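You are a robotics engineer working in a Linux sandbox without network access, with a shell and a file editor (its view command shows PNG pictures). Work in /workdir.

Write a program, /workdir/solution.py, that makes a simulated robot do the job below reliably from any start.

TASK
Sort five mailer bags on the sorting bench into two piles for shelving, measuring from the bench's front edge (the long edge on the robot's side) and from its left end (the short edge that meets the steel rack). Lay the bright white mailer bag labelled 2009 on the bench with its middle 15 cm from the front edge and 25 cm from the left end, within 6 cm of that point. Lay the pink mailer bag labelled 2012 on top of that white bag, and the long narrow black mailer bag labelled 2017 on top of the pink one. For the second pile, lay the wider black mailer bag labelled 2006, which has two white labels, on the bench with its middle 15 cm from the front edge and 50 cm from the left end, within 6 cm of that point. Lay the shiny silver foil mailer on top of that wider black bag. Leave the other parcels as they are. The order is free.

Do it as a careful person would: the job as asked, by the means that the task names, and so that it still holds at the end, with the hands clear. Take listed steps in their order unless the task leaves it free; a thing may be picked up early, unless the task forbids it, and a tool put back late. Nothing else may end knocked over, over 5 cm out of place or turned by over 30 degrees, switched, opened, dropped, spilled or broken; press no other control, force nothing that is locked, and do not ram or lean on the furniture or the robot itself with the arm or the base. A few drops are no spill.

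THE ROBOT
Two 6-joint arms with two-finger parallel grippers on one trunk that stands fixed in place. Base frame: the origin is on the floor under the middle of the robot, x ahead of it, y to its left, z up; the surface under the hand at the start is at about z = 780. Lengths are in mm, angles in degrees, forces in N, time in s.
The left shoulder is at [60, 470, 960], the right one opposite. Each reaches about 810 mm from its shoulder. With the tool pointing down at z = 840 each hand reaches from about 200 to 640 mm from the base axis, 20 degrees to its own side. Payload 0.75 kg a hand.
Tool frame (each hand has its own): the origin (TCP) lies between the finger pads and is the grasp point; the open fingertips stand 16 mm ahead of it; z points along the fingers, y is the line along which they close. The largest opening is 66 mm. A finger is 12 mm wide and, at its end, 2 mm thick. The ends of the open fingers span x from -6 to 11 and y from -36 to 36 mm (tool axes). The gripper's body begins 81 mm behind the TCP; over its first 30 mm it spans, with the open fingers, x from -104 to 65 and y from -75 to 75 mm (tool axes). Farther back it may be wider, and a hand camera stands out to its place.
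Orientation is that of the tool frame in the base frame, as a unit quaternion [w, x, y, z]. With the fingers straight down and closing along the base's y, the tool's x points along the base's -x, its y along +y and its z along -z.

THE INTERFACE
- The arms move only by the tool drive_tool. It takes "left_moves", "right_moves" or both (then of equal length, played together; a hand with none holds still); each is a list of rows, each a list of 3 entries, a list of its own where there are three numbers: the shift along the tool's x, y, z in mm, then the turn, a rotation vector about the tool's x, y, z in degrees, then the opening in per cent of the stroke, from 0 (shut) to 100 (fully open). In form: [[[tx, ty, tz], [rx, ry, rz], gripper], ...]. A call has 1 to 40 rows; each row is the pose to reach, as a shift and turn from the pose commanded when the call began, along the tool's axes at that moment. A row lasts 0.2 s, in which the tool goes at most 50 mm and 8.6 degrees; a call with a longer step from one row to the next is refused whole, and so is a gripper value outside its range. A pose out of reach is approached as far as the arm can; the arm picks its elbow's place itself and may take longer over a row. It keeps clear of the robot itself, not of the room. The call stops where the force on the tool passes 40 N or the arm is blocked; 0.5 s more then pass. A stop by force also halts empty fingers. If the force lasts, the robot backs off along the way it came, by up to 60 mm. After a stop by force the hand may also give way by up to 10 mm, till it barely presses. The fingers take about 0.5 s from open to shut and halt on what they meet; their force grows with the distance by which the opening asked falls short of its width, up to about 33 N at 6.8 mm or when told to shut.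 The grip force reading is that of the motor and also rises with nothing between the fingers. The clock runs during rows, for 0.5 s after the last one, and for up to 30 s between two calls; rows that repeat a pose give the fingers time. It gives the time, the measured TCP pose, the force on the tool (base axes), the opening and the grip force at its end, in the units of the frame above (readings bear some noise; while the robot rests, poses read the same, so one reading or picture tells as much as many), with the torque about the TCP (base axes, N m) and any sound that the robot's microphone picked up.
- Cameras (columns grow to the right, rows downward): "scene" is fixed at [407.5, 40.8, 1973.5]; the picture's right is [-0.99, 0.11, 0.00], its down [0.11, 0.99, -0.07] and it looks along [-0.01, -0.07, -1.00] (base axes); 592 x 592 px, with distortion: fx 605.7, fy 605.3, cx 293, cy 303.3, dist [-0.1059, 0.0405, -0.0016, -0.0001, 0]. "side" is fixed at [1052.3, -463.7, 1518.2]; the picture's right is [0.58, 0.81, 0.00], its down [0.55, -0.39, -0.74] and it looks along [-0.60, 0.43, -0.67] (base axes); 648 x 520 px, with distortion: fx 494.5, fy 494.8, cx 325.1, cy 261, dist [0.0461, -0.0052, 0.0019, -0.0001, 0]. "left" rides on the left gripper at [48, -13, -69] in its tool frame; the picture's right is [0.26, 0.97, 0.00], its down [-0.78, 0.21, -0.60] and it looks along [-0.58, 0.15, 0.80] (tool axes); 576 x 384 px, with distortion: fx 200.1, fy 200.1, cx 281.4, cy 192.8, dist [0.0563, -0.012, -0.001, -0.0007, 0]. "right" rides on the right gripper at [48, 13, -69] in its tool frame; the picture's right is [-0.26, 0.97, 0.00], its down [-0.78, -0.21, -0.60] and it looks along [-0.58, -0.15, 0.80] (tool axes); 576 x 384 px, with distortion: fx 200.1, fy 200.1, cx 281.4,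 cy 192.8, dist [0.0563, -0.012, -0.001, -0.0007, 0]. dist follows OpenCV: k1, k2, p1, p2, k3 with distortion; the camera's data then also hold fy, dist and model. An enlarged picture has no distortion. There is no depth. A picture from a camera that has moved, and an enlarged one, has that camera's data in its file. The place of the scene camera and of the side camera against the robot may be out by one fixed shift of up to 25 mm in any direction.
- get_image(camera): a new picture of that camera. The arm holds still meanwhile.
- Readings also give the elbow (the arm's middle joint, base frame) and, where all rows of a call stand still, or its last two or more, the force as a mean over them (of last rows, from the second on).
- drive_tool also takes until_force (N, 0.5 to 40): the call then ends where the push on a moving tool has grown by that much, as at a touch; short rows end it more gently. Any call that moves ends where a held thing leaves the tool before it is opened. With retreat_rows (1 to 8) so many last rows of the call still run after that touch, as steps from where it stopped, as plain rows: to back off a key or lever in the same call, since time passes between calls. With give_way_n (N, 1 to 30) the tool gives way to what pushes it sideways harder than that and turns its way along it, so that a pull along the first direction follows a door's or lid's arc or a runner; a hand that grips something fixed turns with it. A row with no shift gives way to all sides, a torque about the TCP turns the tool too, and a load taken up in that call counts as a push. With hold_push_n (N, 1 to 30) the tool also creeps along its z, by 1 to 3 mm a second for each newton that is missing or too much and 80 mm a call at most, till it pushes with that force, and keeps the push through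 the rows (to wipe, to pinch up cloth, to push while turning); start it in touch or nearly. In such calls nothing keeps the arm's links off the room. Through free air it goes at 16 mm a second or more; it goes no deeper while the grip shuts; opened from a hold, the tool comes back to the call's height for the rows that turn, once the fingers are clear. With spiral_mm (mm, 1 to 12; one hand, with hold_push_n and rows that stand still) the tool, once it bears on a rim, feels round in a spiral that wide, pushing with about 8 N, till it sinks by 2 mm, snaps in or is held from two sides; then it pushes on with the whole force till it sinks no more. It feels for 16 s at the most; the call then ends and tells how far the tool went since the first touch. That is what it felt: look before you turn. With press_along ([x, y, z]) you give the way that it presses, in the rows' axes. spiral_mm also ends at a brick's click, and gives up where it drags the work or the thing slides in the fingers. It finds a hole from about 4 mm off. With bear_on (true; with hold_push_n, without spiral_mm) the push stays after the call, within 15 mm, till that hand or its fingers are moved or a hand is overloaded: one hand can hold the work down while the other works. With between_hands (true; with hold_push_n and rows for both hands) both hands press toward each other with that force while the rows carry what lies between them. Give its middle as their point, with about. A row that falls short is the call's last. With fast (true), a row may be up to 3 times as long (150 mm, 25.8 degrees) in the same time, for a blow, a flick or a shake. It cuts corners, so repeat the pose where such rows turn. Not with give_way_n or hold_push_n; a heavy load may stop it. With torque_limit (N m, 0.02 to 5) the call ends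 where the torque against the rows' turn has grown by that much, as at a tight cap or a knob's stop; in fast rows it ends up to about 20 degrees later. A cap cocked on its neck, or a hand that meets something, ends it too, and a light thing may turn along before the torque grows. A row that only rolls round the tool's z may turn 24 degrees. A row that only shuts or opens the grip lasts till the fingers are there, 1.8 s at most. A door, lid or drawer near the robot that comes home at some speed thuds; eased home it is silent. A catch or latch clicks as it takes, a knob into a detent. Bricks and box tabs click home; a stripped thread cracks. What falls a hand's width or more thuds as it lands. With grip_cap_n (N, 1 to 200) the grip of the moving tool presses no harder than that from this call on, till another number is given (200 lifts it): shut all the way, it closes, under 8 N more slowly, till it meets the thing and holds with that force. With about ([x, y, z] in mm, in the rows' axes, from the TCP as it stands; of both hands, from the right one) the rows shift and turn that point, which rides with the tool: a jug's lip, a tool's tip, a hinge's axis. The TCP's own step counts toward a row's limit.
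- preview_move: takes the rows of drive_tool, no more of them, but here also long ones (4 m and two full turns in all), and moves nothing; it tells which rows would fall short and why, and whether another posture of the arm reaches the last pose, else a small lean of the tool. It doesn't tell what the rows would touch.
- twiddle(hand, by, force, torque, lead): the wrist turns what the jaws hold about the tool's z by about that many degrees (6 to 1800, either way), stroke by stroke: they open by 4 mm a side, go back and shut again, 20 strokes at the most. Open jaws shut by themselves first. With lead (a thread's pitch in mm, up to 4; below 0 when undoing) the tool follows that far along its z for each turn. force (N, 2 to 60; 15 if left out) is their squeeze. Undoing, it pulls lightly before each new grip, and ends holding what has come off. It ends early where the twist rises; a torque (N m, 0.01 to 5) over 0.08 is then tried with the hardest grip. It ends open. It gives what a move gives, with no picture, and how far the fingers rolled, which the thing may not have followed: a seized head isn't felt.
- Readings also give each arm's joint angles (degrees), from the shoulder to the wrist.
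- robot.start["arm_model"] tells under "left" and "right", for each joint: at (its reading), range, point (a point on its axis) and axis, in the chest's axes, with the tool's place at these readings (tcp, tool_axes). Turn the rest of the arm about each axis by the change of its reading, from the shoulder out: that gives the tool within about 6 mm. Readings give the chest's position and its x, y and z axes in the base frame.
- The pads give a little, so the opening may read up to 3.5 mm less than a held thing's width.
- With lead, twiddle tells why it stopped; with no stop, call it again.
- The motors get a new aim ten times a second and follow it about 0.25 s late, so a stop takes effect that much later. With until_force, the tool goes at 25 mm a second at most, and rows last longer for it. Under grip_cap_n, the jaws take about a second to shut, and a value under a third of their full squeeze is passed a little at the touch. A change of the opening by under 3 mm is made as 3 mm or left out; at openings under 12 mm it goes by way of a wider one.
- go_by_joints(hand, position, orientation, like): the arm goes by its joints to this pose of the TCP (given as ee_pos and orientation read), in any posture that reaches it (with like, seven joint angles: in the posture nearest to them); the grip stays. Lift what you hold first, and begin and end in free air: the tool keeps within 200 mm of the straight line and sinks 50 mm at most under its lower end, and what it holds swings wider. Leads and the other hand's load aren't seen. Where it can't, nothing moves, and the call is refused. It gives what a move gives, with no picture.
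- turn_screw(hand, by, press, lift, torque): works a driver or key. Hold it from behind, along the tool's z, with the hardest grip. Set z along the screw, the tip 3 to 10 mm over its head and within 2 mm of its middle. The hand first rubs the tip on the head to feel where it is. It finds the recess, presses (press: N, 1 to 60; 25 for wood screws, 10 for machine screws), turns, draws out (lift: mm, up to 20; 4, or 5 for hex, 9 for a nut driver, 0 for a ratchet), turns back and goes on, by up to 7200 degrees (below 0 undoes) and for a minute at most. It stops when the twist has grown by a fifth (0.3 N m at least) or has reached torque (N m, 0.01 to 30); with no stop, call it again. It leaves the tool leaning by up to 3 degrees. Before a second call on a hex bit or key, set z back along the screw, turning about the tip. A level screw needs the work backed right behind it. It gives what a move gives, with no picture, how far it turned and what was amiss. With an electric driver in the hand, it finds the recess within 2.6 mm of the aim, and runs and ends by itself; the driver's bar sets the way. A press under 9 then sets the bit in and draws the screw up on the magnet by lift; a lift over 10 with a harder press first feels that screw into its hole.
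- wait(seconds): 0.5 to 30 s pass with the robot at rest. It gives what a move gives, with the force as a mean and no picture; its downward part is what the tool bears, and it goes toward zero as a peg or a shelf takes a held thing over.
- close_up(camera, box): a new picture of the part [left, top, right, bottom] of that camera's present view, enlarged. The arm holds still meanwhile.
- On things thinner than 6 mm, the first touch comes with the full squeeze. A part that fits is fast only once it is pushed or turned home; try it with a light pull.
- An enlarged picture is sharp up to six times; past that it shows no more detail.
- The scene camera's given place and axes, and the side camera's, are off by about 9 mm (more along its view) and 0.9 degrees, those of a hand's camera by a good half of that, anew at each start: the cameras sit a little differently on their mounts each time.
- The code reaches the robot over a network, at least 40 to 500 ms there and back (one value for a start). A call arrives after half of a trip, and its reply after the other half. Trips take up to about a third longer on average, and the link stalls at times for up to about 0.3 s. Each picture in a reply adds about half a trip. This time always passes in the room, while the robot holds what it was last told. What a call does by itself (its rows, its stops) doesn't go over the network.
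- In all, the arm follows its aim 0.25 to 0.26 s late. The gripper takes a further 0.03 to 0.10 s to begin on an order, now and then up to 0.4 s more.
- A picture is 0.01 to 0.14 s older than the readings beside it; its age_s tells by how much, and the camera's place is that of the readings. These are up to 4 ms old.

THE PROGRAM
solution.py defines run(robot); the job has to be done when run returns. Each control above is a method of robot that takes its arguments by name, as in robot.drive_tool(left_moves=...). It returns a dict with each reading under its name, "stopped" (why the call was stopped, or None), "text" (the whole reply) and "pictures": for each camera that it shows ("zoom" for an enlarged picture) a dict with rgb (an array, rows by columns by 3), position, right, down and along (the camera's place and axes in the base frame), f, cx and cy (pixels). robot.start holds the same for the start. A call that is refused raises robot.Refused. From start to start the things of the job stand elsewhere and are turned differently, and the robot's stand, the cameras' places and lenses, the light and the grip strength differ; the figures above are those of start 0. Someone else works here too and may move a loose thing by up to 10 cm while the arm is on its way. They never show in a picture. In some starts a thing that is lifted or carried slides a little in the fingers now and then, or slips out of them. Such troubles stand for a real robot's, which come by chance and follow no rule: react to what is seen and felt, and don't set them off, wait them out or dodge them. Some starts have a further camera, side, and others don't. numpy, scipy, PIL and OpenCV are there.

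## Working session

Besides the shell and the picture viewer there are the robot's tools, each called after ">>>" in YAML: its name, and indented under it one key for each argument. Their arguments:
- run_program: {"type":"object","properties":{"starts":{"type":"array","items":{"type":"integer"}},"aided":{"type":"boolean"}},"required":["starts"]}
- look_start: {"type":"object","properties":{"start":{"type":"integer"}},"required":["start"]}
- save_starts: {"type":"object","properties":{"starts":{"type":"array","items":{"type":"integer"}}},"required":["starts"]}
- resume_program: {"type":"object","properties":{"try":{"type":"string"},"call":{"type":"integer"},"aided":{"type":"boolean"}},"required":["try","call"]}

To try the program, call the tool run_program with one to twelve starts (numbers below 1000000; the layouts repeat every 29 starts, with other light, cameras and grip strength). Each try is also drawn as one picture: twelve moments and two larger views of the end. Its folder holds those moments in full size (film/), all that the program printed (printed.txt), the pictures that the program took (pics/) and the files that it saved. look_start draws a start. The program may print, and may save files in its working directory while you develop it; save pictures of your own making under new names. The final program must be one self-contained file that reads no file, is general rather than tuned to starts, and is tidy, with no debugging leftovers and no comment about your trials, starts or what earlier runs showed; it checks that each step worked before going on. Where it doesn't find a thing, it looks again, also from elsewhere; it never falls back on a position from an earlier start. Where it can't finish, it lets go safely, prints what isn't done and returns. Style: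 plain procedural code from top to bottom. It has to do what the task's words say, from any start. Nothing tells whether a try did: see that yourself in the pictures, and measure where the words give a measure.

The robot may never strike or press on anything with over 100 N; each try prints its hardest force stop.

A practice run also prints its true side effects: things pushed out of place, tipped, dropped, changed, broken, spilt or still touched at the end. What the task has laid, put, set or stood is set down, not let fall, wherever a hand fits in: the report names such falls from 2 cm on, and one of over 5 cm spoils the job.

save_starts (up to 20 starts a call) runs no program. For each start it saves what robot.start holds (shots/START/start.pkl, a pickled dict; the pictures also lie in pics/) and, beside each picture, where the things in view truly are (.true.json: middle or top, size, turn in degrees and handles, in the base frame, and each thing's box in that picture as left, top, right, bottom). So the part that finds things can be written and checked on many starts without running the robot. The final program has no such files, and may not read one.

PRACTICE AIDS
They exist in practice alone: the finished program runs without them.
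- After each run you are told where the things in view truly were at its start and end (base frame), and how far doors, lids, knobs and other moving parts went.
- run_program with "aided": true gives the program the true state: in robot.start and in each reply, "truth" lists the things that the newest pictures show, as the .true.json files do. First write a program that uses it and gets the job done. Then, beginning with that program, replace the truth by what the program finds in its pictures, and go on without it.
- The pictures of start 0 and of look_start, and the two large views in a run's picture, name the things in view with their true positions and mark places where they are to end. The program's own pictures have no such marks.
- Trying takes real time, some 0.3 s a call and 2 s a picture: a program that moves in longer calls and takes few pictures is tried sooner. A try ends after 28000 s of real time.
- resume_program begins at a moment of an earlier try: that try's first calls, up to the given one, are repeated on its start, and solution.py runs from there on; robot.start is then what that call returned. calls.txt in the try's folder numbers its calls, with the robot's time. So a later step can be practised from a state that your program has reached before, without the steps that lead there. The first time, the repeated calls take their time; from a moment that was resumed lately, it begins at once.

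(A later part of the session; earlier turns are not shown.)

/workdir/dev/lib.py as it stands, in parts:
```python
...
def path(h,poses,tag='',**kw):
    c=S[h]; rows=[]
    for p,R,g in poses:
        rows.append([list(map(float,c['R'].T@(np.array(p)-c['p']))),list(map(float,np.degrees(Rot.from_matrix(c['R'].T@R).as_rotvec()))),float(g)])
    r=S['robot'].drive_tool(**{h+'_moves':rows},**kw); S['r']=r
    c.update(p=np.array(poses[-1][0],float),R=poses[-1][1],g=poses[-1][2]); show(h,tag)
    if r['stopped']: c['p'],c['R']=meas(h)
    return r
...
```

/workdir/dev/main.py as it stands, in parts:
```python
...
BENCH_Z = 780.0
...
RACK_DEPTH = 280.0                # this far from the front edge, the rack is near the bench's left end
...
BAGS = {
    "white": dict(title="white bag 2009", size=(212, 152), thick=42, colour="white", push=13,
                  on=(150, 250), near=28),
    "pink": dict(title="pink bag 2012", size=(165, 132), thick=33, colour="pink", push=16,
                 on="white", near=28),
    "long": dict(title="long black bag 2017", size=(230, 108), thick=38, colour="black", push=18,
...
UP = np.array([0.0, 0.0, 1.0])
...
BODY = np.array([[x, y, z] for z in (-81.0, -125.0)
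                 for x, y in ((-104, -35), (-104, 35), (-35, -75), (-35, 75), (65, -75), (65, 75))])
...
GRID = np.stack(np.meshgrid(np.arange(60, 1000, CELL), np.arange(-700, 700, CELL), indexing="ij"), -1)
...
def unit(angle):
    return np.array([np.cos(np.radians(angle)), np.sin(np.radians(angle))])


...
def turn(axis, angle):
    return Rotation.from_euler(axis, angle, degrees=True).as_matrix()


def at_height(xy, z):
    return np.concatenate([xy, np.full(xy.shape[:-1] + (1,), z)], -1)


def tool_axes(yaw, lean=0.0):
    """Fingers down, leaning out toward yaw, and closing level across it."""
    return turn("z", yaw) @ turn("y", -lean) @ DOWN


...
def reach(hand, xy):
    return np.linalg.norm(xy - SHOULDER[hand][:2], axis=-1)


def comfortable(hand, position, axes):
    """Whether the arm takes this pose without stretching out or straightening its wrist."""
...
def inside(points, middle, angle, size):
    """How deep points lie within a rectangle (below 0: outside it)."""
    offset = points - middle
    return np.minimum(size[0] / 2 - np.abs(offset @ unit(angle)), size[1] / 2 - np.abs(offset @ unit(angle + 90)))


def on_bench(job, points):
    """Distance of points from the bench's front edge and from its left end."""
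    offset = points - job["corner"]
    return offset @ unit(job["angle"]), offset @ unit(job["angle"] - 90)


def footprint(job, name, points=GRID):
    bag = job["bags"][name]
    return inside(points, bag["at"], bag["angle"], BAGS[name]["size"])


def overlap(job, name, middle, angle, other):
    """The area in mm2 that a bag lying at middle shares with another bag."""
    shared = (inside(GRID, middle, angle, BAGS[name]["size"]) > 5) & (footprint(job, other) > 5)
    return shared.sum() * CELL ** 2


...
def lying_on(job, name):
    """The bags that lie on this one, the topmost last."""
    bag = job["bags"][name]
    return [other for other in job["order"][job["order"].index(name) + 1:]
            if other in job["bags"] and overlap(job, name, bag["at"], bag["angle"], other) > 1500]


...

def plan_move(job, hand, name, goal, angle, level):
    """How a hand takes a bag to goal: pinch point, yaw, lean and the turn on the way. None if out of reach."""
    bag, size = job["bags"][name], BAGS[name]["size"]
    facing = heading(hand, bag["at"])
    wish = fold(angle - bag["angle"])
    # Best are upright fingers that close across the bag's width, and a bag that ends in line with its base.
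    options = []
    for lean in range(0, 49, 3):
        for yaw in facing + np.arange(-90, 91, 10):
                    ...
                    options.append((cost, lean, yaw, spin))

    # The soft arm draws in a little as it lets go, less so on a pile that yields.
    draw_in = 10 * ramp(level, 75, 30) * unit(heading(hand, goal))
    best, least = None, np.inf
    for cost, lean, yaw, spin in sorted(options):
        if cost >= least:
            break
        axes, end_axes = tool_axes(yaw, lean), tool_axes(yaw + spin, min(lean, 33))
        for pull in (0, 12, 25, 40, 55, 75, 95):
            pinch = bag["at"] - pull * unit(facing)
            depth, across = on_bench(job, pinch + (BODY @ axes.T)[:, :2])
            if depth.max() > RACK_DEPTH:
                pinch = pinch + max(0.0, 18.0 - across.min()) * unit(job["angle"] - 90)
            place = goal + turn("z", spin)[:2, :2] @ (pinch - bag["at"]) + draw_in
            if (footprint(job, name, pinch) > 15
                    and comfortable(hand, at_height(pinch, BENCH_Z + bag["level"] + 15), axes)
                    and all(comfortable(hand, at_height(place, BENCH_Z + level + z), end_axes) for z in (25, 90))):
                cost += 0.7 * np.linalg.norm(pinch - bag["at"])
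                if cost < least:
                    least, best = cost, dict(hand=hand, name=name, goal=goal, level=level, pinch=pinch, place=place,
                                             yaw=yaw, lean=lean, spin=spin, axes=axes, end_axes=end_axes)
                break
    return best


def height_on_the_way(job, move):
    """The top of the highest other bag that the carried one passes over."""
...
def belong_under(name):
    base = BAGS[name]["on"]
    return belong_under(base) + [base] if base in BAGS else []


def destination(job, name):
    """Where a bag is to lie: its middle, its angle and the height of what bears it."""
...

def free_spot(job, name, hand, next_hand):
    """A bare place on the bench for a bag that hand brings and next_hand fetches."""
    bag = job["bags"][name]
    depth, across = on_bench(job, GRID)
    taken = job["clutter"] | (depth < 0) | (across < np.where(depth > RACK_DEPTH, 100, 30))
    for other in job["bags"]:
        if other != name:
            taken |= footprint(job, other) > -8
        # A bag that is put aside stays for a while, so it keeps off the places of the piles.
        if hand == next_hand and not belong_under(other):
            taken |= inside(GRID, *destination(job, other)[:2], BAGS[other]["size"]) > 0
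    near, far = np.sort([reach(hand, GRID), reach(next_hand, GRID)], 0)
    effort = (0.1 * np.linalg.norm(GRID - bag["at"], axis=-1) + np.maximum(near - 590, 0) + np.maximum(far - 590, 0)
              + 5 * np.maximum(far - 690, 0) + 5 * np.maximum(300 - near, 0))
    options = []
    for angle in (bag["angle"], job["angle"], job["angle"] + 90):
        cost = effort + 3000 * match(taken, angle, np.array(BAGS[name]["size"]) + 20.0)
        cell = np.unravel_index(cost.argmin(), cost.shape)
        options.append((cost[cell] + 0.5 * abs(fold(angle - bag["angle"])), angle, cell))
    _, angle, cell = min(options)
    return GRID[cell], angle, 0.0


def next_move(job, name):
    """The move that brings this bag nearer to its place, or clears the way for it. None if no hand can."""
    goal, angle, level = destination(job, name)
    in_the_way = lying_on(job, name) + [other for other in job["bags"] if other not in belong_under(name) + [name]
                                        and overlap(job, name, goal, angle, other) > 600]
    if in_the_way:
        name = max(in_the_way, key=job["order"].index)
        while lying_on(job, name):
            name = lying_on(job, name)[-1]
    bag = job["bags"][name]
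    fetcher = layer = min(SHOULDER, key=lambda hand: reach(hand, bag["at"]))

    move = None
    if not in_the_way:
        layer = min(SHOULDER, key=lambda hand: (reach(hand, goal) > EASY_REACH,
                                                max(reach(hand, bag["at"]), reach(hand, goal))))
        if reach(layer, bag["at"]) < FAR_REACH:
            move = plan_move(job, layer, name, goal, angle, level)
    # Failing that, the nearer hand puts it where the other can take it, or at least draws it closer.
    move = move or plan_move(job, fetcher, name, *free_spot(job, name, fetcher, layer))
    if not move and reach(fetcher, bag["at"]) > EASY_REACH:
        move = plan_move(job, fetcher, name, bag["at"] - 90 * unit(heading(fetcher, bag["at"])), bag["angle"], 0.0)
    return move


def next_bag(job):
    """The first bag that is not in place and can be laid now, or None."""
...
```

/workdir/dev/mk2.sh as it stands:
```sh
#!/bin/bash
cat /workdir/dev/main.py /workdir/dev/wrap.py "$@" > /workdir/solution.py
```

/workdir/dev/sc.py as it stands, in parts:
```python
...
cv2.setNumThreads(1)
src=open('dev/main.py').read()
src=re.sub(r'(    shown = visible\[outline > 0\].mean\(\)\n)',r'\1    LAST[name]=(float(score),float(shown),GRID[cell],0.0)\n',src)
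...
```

```bash
cd /workdir && python3 dev/tp.py $(seq 0 28) $(seq 1000 1028) > /tmp/tp_old.txt; python3 - <<'E'
s=open('dev/main.py').read()
def rep(a,b):
    global s
    assert s.count(a)==1,a
    s=s.replace(a,b)
old=s[s.index('        axes, end_axes = tool_axes(yaw, lean), tool_axes(yaw + spin, min(lean, 33))'):s.index('    return best\n')]
new='''        axes = tool_axes(yaw, lean)
        for pull in (0, 12, 25, 40, 55, 75, 95):
            pinch = bag["at"] - pull * unit(facing)
            depth, across = on_bench(job, pinch + (BODY @ axes.T)[:, :2])
            if depth.max() > RACK_DEPTH:
                pinch = pinch + max(0.0, 18.0 - across.min()) * unit(job["angle"] - 90)
            if footprint(job, name, pinch) < 15 or not comfortable(
                    hand, at_height(pinch, BENCH_Z + bag["level"] + 15), axes):
                continue
            place = goal + turn("z", spin)[:2, :2] @ (pinch - bag["at"]) + draw_in
            end_lean = lean_for_laying(hand, at_height(place, BENCH_Z + level), yaw + spin, lean)
            if end_lean is not None:
                cost += 0.7 * np.linalg.norm(pinch - bag["at"]) + (0 if end_lean == min(lean, 33) else 50)
                if cost < least:
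                    least, best = cost, dict(hand=hand, name=name, goal=goal, level=level, pinch=pinch, place=place,
                                             yaw=yaw, lean=lean, spin=spin, axes=axes,
                                             end_axes=tool_axes(yaw + spin, end_lean))
                break
'''
s=s.replace(old,new)
rep('''def plan_move(job, hand''','''def lean_for_laying(hand, place, yaw, lean):
    """A lean with which a hand can lay a bag at place, if possible the one it has. None if out of reach."""
    for end_lean in (min(lean, 33), 0, 18, 33):
        axes = tool_axes(yaw, end_lean)
        if all(comfortable(hand, place + z * UP, axes) for z in (25, 90)):
            return end_lean
    return None


def plan_move(job, hand''')
rep('''def free_spot(job, name, hand, next_hand):
    """A bare place on the bench for a bag that hand brings and next_hand fetches."""''','''def free_spot(job, name, hand, next_hand, waiting):
    """A bare place on the bench for a bag that hand brings and next_hand fetches, out of the waiting bag's way."""''')
rep('''        # A bag that is put aside stays for a while, so it keeps off the places of the piles.
        if hand == next_hand and not belong_under(other):
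            taken |= inside(GRID, *destination(job, other)[:2], BAGS[other]["size"]) > 0
''','''    if waiting != name:
        taken |= inside(GRID, *destination(job, waiting)[:2], BAGS[waiting]["size"]) > 0
''')
old=s[s.index('def next_move(job, name):'):s.index('    bag = job["bags"][name]\n    fetcher')]
new='''def next_move(job, wanted):
    """The move that brings this bag nearer to its place, or clears the way for it. None if no hand can."""
    goal, angle, level = destination(job, wanted)
    in_the_way = lying_on(job, wanted) + [other for other in job["bags"] if other not in belong_under(wanted) + [wanted]
                                          and overlap(job, wanted, goal, angle, other) > 600]
    name = max(in_the_way, key=job["order"].index, default=wanted)
    while lying_on(job, name):
        name = lying_on(job, name)[-1]
'''
s=s.replace(old,new)
rep('free_spot(job, name, fetcher, layer))','free_spot(job, name, fetcher, layer, wanted))')
open('dev/main.py','w').write(s)
E
python3 dev/tp.py $(seq 0 28) $(seq 1000 1028) > /tmp/tp_new.txt; diff <(sed 's/ [0-9.]*$//' /tmp/tp_old.txt) <(sed 's/ [0-9.]*$//' /tmp/tp_new.txt) | cut -c1-230; grep -c NOPLAN /tmp/tp_new.txt; awk '{print $NF}' /tmp/tp_new.txt | sort -n | tail -2
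cat > dev/tq.py <<'E'
import sys,json,time; sys.path.insert(0,'/workdir/dev')
from common import *
import main as M
E=[json.loads(l) for l in open('runs/026_start1012/log.jsonl')]
e=[x for x in E if x['ev']=='survey' and x['n']==144][0]
job=dict(bags={n:dict(b,at=np.array(b['at'])) for n,b in e['bags'].items()},order=e['order'],corner=np.array(e['corner']),angle=e['angle'],set_down={'white','pink','long'},tries=dict.fromkeys(M.BAGS,0))
d,a=M.on_bench(job,M.GRID); job['clutter']=(a>810)&(d>270)|(d>480)&(a>170)&(a<420)|(d>480)&(a>600)
while name:=M.next_bag(job):
    job['tries'][name]+=1; t0=time.time(); p=M.next_move(job,name)
    if p is None: print(name,'NOPLAN'); break
    n=p['name']; b=job['bags'][n]; print(n,p['hand'],b['at'],p['goal'],p['lean'],round(np.degrees(np.arccos(-p['end_axes'][2,2]))),round(p['spin']),round(time.time()-t0,1))
    job['bags'][n]=dict(at=p['goal'],angle=b['angle']+p['spin'],level=p['level']); job['set_down'].add(n); job['order']=[x for x in job['order'] if x!=n]+[n]
E
python3 dev/tq.py
```

```text
35c35
< 1005 [long [  7. 100.]] whL l6 r1 s2 o0|loR l33 r28 s0 o25 [ 378. -472.]|piL l36 r29 s77 o0|loR l0 r-0 s0 o0 [366. -34.]|loL l3 r1 s0 o0|wiR l0 r2 s4 o0|foR l0 r-2 s0 o0|
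---
> 1005 [long [  7. 100.]] whL l6 r1 s2 o0|loR l33 r28 s0 o25 [ 540. -130.]|piL l36 r29 s77 o0|loR l9 r5 s0 o0 [411.  -4.]|loL l3 r-3 s0 o0|wiR l0 r2 s4 o0|foR l0 r-2 s0 o0|
42,43c42,43
< 1012 [wide [56. 83.]] whL l0 r3 s10 o0|piL l27 r-49 s-13 o12|wiR l0 r-3 s0 o0|loR l12 r2 s0 o0 [405.  -7.]|loL l3 r2 s-4 o0|wiR l0 r-3 s3 o0|foR l0 r-2 s90 o0|
< 1013 [white [ 10. -99.]] piL l33 r-16 s0 o0 [333. 296.]|whL l18 r0 s7 o0|piL l0 r-3 s-10 o0|loR l21 r6 s0 o0 [402. -10.]|loL l3 r0 s5 o0|wiR l0 r1 s3 o0|foR l0 r-2 s90 o0|
---
> 1012 [wide [56. 83.]] whL l0 r3 s10 o0|piL l27 r-49 s-13 o12|wiR l0 r-3 s0 o0|loR l12 r2 s0 o0 [405.  -7.]|loL l3 r2 s-4 o0|wiR l0 r0 s3 o0|foR l0 r-2 s90 o0|
> 1013 [white [ 10. -99.]] piL l27 r-36 s0 o0 [387. -19.]|whL l18 r0 s7 o0|piL l3 r-6 s-10 o0|loR l21 r6 s0 o0 [402. -10.]|loL l3 r0 s5 o0|wiR l0 r1 s3 o0|foR l0 r-2 s90 o0|
53c53
< 1023 [pink [15. 99.]] piL l24 r-32 s-24 o0 [585. 110.]|whL l3 r-2 s7 o0|piL l15 r-34 s0 o0|loR l21 r22 s0 o0 [414.  -1.]|loL l3 r-3 s0 o0|wiR l0 r1 s3 o0|foR l0 r-2 s90 o0|
---
> 1023 [pink [15. 99.]] piL l24 r-32 s0 o0 [366. -34.]|whL l3 r-2 s7 o0|piL l3 r-23 s-24 o0|loR l21 r22 s0 o0 [414.  -1.]|loL l3 r-3 s0 o0|wiR l0 r1 s3 o0|foR l0 r-2 s90 o0|
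1
2.3
2.4
pink left [346.7 293.1] [348. -34.] 6 6 0 0.1
white left [360. 233.] [389. 133.] 0 0 -30 0.1
pink left [348. -34.] [389. 133.] 0 0 10 0.0
long left [579. 146.] [389. 133.] 9 9 94 0.1
wide right [ 366. -316.] [ 389. -117.] 0 0 0 0.1
foil right [ 633. -292.] [ 389. -117.] 6 6 88 0.1
```

```bash
cd /workdir && awk 'length>120{print FILENAME": "FNR": "length}' dev/main.py; dev/mk2.sh
```

```text
(no output)
```

>>> run_program:
  starts: [1012,1022,1023,1024,1025,1026,1027,1028,1029,1030,1031,1032]
  aided: true

```text
start 1012: the program ran to its end; ended at 230 s after 110 calls; force stops 0; side effects: none; picture: runs/027_start1012/film.png
truly, at the start (base frame, mm): mailer bag middle [603.0, 294.0, 807.0], turned -99.0 degrees; sorting bench front top [365.0, -450.0, 780.0], turned -90.0 degrees; mailer bag middle [618.0, 68.0, 800.0], turned -90.0 degrees; mailer bag middle [616.0, -124.0, 805.0], turned 0.0 degrees; mailer bag middle [368.0, -298.0, 803.0], turned -173.0 degrees; foil mailer middle [634.0, -272.0, 799.0], turned -176.0 degrees; parcel box middle [740.0, 680.0, 1179.0], turned -92.0 degrees
truly, at the end (base frame, mm): mailer bag middle [371.0, 144.0, 796.0]; sorting bench front top [365.0, -450.0, 780.0], turned -90.0 degrees; mailer bag middle [376.0, 134.0, 834.0]; mailer bag middle [384.0, 116.0, 865.0]; mailer bag middle [403.0, -106.0, 795.0]; foil mailer middle [394.0, -129.0, 831.0]; parcel box middle [610.0, -615.0, 810.0], turned -94.0 degrees; parcel box middle [600.0, -475.0, 815.0], turned -84.0 degrees
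truly, parts that move: flat kitchen scale tare button slides from 0 (shut) to 2 (open) mm: -0 at the start, -0 to -0 on the way, -0 at the end
Both piles are laid.
whL piL loR loL wiR foR | real 674 wh 15/z16 pi 11/z54 lo 20/z85 wi 19/z15 fo 25/z51

start 1022: the program ran to its end; ended at 274 s after 138 calls; force stops 0; side effects: none; picture: runs/027_start1022/film.png
truly, at the start (base frame, mm): mailer bag middle [562.0, 342.0, 807.0], turned 97.0 degrees; sorting bench front top [315.0, -400.0, 780.0], turned -90.0 degrees; mailer bag middle [580.0, 125.0, 800.0], turned 5.0 degrees; mailer bag middle [566.0, -74.0, 805.0], turned 0.0 degrees; mailer bag middle [329.0, -251.0, 803.0], turned 0.0 degrees; foil mailer middle [542.0, -243.0, 799.0], turned -5.0 degrees; parcel box middle [690.0, 730.0, 1179.0], turned -92.0 degrees; parcel box middle [550.0, -425.0, 815.0], turned -84.0 degrees
truly, at the end (base frame, mm): mailer bag middle [345.0, 199.0, 797.0]; sorting bench front top [315.0, -400.0, 780.0], turned -90.0 degrees; mailer bag middle [366.0, 195.0, 837.0]; mailer bag middle [346.0, 211.0, 869.0]; mailer bag middle [330.0, -42.0, 795.0]; foil mailer middle [352.0, -34.0, 830.0]; parcel box middle [560.0, -565.0, 810.0], turned -94.0 degrees; parcel box middle [550.0, -425.0, 815.0], turned -84.0 degrees
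truly, parts that move: flat kitchen scale tare button slides from 0 (shut) to 2 (open) mm: -0 at the start, -0 to -0 on the way, -0 at the end
Both piles are laid.
whL ! whL whL piL loR loL wiR foR | real 753 wh 10/z17 pi 21/z57 lo 26/z89 wi 9/z15 fo 23/z50

start 1023: the program ran to its end; ended at 236 s after 110 calls; force stops 0; side effects: none; picture: runs/027_start1023/film.png
truly, at the start (base frame, mm): mailer bag middle [592.0, 309.0, 807.0], turned 99.0 degrees; sorting bench front top [365.0, -450.0, 780.0], turned -90.0 degrees; mailer bag middle [631.0, 58.0, 800.0], turned -87.0 degrees; mailer bag middle [643.0, -129.0, 805.0], turned -164.0 degrees; mailer bag middle [391.0, -300.0, 803.0], turned -178.0 degrees; foil mailer middle [601.0, -290.0, 799.0], turned 0.0 degrees; parcel box middle [740.0, 680.0, 1179.0], turned -92.0 degrees
truly, at the end (base frame, mm): mailer bag middle [389.0, 141.0, 795.0]; sorting bench front top [365.0, -450.0, 780.0], turned -90.0 degrees; mailer bag middle [379.0, 137.0, 830.0]; mailer bag middle [384.0, 131.0, 862.0]; mailer bag middle [386.0, -115.0, 795.0]; foil mailer middle [392.0, -108.0, 830.0]; parcel box middle [610.0, -615.0, 810.0], turned -94.0 degrees; parcel box middle [600.0, -475.0, 815.0], turned -84.0 degrees
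truly, parts that move: flat kitchen scale tare button slides from 0 (shut) to 2 (open) mm: -0 at the start, -0 to -0 on the way, -0 at the end
Both piles are laid.
whL piL loR loL wiR foR | real 671 wh 10/z15 pi 11/z50 lo 8/z82 wi 15/z15 fo 9/z50

start 1024: the program ran to its end; ended at 230 s after 110 calls; force stops 0; side effects: none; picture: runs/027_start1024/film.png
truly, at the start (base frame, mm): mailer bag middle [621.0, 269.0, 807.0], turned -87.0 degrees; sorting bench front top [365.0, -450.0, 780.0], turned -90.0 degrees; mailer bag middle [620.0, 44.0, 800.0], turned 90.0 degrees; mailer bag middle [616.0, -124.0, 805.0], turned 0.0 degrees; mailer bag middle [379.0, -301.0, 803.0], turned 0.0 degrees; foil mailer middle [620.0, -288.0, 799.0], turned 159.0 degrees; parcel box middle [740.0, 680.0, 1179.0], turned -92.0 degrees; parcel box middle [600.0, -475.0, 815.0], turned -84.0 degrees
truly, at the end (base frame, mm): mailer bag middle [376.0, 150.0, 796.0]; sorting bench front top [365.0, -450.0, 780.0], turned -90.0 degrees; mailer bag middle [385.0, 172.0, 831.0]; mailer bag middle [381.0, 179.0, 865.0]; mailer bag middle [390.0, -84.0, 795.0]; foil mailer middle [392.0, -94.0, 831.0]; parcel box middle [610.0, -615.0, 810.0], turned -94.0 degrees; parcel box middle [600.0, -475.0, 815.0], turned -84.0 degrees
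truly, parts that move: flat kitchen scale tare button slides from 0 (shut) to 2 (open) mm: -0 at the start, -0 to -0 on the way, -0 at the end
Both piles are laid.
whL piL loR loL wiR foR | real 653 wh 9/z16 pi 24/z51 lo 8/z85 wi 17/z15 fo 10/z51

start 1025: the program ran to its end; ended at 277 s after 137 calls; force stops 0; side effects: mailer was dropped, not set down; mailer bag was let fall 6 cm into its place; picture: runs/027_start1025/film.png
truly, at the start (base frame, mm): mailer bag middle [622.0, 278.0, 807.0], turned -90.0 degrees; sorting bench front top [365.0, -450.0, 780.0], turned -90.0 degrees; mailer bag middle [618.0, 68.0, 800.0], turned -90.0 degrees; mailer bag middle [616.0, -124.0, 805.0], turned 0.0 degrees; mailer bag middle [379.0, -265.0, 803.0], turned 4.0 degrees; foil mailer middle [601.0, -290.0, 799.0], turned 0.0 degrees; parcel box middle [600.0, -475.0, 815.0], turned -84.0 degrees
truly, at the end (base frame, mm): mailer bag middle [391.0, 140.0, 795.0]; sorting bench front top [365.0, -450.0, 780.0], turned -90.0 degrees; mailer bag middle [391.0, 147.0, 833.0]; mailer bag middle [375.0, 139.0, 865.0]; mailer bag middle [394.0, -106.0, 795.0]; foil mailer middle [382.0, -113.0, 831.0]; parcel box middle [610.0, -615.0, 810.0], turned -94.0 degrees; parcel box middle [600.0, -475.0, 815.0], turned -84.0 degrees
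truly, parts that move: flat kitchen scale tare button slides from 0 (shut) to 2 (open) mm: -0 at the start, -0 to -0 on the way, -0 at the end
Both piles are laid.
whL piL loR loL ! loL wiR ! wiR foR | real 767 wh 12/z15 pi 7/z53 lo 18/z85 wi 11/z15 fo 14/z51

start 1026: the program ran to its end; ended at 224 s after 110 calls; force stops 0; side effects: mailer bag was let fall 3 cm into its place; picture: runs/027_start1026/film.png
truly, at the start (base frame, mm): mailer bag middle [622.0, 285.0, 807.0], turned 91.0 degrees; sorting bench front top [365.0, -450.0, 780.0], turned -90.0 degrees; mailer bag middle [633.0, 75.0, 800.0], turned -88.0 degrees; mailer bag middle [680.0, -124.0, 805.0], turned -169.0 degrees; mailer bag middle [393.0, -296.0, 803.0], turned 176.0 degrees; foil mailer middle [601.0, -290.0, 799.0], turned 0.0 degrees; parcel box middle [740.0, 680.0, 1179.0], turned -92.0 degrees; parcel box middle [600.0, -475.0, 815.0], turned -84.0 degrees
truly, at the end (base frame, mm): mailer bag middle [390.0, 136.0, 797.0]; sorting bench front top [365.0, -450.0, 780.0], turned -90.0 degrees; mailer bag middle [387.0, 144.0, 835.0]; mailer bag middle [391.0, 146.0, 865.0]; mailer bag middle [381.0, -109.0, 795.0]; foil mailer middle [380.0, -115.0, 830.0]; parcel box middle [610.0, -615.0, 810.0], turned -94.0 degrees; parcel box middle [600.0, -475.0, 815.0], turned -84.0 degrees
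truly, parts that move: flat kitchen scale tare button slides from 0 (shut) to 2 (open) mm: -0 at the start, -0 to -0 on the way, -0 at the end
Both piles are laid.
whL piL loR loL wiR foR | real 666 wh 15/z17 pi 9/z55 lo 4/z85 wi 10/z15 fo 6/z50

start 1027: the program ran to its end; ended at 285 s after 138 calls; force stops 0; side effects: mailer bag was let fall 5 cm into its place; foil mailer was let fall 3 cm into its place; picture: runs/027_start1027/film.png
truly, at the start (base frame, mm): mailer bag middle [616.0, 297.0, 807.0], turned 87.0 degrees; sorting bench front top [365.0, -450.0, 780.0], turned -90.0 degrees; mailer bag middle [618.0, 68.0, 800.0], turned -90.0 degrees; mailer bag middle [561.0, -108.0, 805.0], turned -176.0 degrees; mailer bag middle [379.0, -301.0, 803.0], turned 0.0 degrees; foil mailer middle [601.0, -290.0, 799.0], turned 0.0 degrees; parcel box middle [600.0, -475.0, 815.0], turned -84.0 degrees
truly, at the end (base frame, mm): mailer bag middle [391.0, 142.0, 796.0]; sorting bench front top [365.0, -450.0, 780.0], turned -90.0 degrees; mailer bag middle [403.0, 201.0, 816.0]; mailer bag middle [398.0, 151.0, 845.0]; mailer bag middle [387.0, -101.0, 795.0]; foil mailer middle [363.0, -106.0, 829.0]; parcel box middle [610.0, -615.0, 810.0], turned -94.0 degrees; parcel box middle [600.0, -475.0, 815.0], turned -84.0 degrees
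truly, parts that move: flat kitchen scale tare button slides from 0 (shut) to 2 (open) mm: -0 at the start, -0 to -0 on the way, -0 at the end
Both piles are laid.
fell short nocal fell short fell short whL piL loR loL loL ! loL ! wiR foR | real 896 wh 10/z16 pi 60/z36 lo 50/z65 wi 2/z15 fo 25/z49

start 1028: the program ran to its end; ended at 250 s after 117 calls; force stops 0; side effects: none; picture: runs/027_start1028/film.png
truly, at the start (base frame, mm): mailer bag middle [622.0, 278.0, 807.0], turned -90.0 degrees; sorting bench front top [365.0, -450.0, 780.0], turned -90.0 degrees; mailer bag middle [608.0, 76.0, 800.0], turned 87.0 degrees; mailer bag middle [613.0, -140.0, 805.0], turned 175.0 degrees; mailer bag middle [379.0, -301.0, 803.0], turned 0.0 degrees; foil mailer middle [601.0, -290.0, 799.0], turned 0.0 degrees; parcel box middle [600.0, -475.0, 815.0], turned -84.0 degrees; parcel box middle [740.0, 680.0, 1179.0], turned -92.0 degrees
truly, at the end (base frame, mm): mailer bag middle [375.0, 136.0, 795.0]; sorting bench front top [365.0, -450.0, 780.0], turned -90.0 degrees; mailer bag middle [377.0, 129.0, 834.0]; mailer bag middle [375.0, 123.0, 868.0]; mailer bag middle [380.0, -102.0, 795.0]; foil mailer middle [382.0, -110.0, 829.0]; parcel box middle [610.0, -615.0, 810.0], turned -94.0 degrees; parcel box middle [600.0, -475.0, 815.0], turned -84.0 degrees
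Both piles are laid.
whL piL? piL loR loL wiR foR | real 722 wh 17/z15 pi 7/z54 lo 6/z88 wi 5/z15 fo 8/z49

start 1029: the program ran to its end; ended at 242 s after 109 calls; force stops 0; side effects: none; picture: runs/027_start1029/film.png
truly, at the start (base frame, mm): mailer bag middle [553.0, 329.0, 807.0], turned -81.0 degrees; sorting bench front top [315.0, -400.0, 780.0], turned -90.0 degrees; mailer bag middle [577.0, 117.0, 800.0], turned 83.0 degrees; mailer bag middle [552.0, -59.0, 805.0], turned 6.0 degrees; mailer bag middle [329.0, -251.0, 803.0], turned 0.0 degrees; foil mailer middle [551.0, -240.0, 799.0], turned 0.0 degrees; parcel box middle [550.0, -425.0, 815.0], turned -84.0 degrees
truly, at the end (base frame, mm): mailer bag middle [331.0, 197.0, 796.0]; sorting bench front top [315.0, -400.0, 780.0], turned -90.0 degrees; mailer bag middle [337.0, 192.0, 830.0]; mailer bag middle [330.0, 196.0, 867.0]; mailer bag middle [343.0, -57.0, 794.0]; foil mailer middle [349.0, -64.0, 829.0]; parcel box middle [560.0, -565.0, 810.0], turned -94.0 degrees; parcel box middle [550.0, -425.0, 815.0], turned -84.0 degrees
truly, parts that move: flat kitchen scale tare button slides from 0 (shut) to 2 (open) mm: -0 at the start, -0 to -0 on the way, -0 at the end
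Both piles are laid.
whL piL loR loL wiR foR | real 661 wh 5/z16 pi 8/z50 lo 8/z87 wi 11/z14 fo 9/z49

start 1030: the program ran to its end; ended at 262 s after 123 calls; force stops 0; side effects: none; picture: runs/027_start1030/film.png
truly, at the start (base frame, mm): mailer bag middle [622.0, 278.0, 807.0], turned -90.0 degrees; sorting bench front top [365.0, -450.0, 780.0], turned -90.0 degrees; mailer bag middle [618.0, 68.0, 800.0], turned -90.0 degrees; mailer bag middle [651.0, -137.0, 805.0], turned -174.0 degrees; mailer bag middle [379.0, -301.0, 803.0], turned 0.0 degrees; foil mailer middle [601.0, -290.0, 799.0], turned 0.0 degrees; parcel box middle [740.0, 680.0, 1179.0], turned -92.0 degrees
truly, at the end (base frame, mm): mailer bag middle [378.0, 149.0, 794.0]; sorting bench front top [365.0, -450.0, 780.0], turned -90.0 degrees; mailer bag middle [371.0, 151.0, 833.0]; mailer bag middle [370.0, 149.0, 864.0]; mailer bag middle [385.0, -89.0, 796.0]; foil mailer middle [378.0, -98.0, 829.0]; parcel box middle [610.0, -615.0, 810.0], turned -94.0 degrees; parcel box middle [600.0, -475.0, 815.0], turned -84.0 degrees
Both piles are laid.
whL piL loR loL wiR wiR foR | real 746 wh 7/z14 pi 7/z53 lo 2/z84 wi 11/z16 fo 11/z49

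start 1031: the program ran to its end; ended at 286 s after 124 calls; force stops 0; side effects: none; picture: runs/027_start1031/film.png
truly, at the start (base frame, mm): mailer bag middle [572.0, 278.0, 807.0], turned -90.0 degrees; sorting bench front top [315.0, -450.0, 780.0], turned -90.0 degrees; mailer bag middle [568.0, 68.0, 800.0], turned -90.0 degrees; mailer bag middle [583.0, -126.0, 805.0], turned -172.0 degrees; mailer bag middle [329.0, -301.0, 803.0], turned 0.0 degrees; foil mailer middle [562.0, -282.0, 799.0], turned 1.0 degrees; parcel box middle [690.0, 680.0, 1179.0], turned -92.0 degrees
truly, at the end (base frame, mm): mailer bag middle [325.0, 144.0, 796.0]; sorting bench front top [315.0, -450.0, 780.0], turned -90.0 degrees; mailer bag middle [335.0, 154.0, 835.0]; mailer bag middle [319.0, 134.0, 867.0]; mailer bag middle [341.0, -106.0, 794.0]; foil mailer middle [335.0, -106.0, 831.0]; parcel box middle [560.0, -615.0, 810.0], turned -94.0 degrees; parcel box middle [550.0, -475.0, 815.0], turned -84.0 degrees
truly, parts that move: flat kitchen scale tare button slides from 0 (shut) to 2 (open) mm: -0 at the start, -0 to -0 on the way, -0 at the end
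Both piles are laid.
whL piL loR loL ! loL wiR foR | real 832 wh 12/z16 pi 14/z55 lo 26/z87 wi 8/z14 fo 6/z51

start 1032: the program ran to its end; ended at 254 s after 110 calls; force stops 0; side effects: none; picture: runs/027_start1032/film.png
truly, at the start (base frame, mm): mailer bag middle [622.0, 301.0, 807.0], turned -91.0 degrees; sorting bench front top [365.0, -450.0, 780.0], turned -90.0 degrees; mailer bag middle [618.0, 68.0, 800.0], turned -90.0 degrees; mailer bag middle [640.0, -113.0, 805.0], turned -177.0 degrees; mailer bag middle [379.0, -301.0, 803.0], turned 0.0 degrees; foil mailer middle [601.0, -290.0, 799.0], turned 0.0 degrees; parcel box middle [600.0, -475.0, 815.0], turned -84.0 degrees; parcel box middle [740.0, 680.0, 1179.0], turned -92.0 degrees
truly, at the end (base frame, mm): mailer bag middle [387.0, 132.0, 795.0]; sorting bench front top [365.0, -450.0, 780.0], turned -90.0 degrees; mailer bag middle [384.0, 139.0, 836.0]; mailer bag middle [393.0, 148.0, 867.0]; mailer bag middle [384.0, -103.0, 795.0]; foil mailer middle [381.0, -110.0, 832.0]; parcel box middle [610.0, -615.0, 810.0], turned -94.0 degrees; parcel box middle [600.0, -475.0, 815.0], turned -84.0 degrees
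truly, parts that move: flat kitchen scale tare button slides from 0 (shut) to 2 (open) mm: -0 at the start, -0 to -0 on the way, -0 at the end
Both piles are laid.
whL piL loR loL wiR foR | real 718 wh 18/z15 pi 8/z56 lo 13/z87 wi 3/z15 fo 8/z52
```

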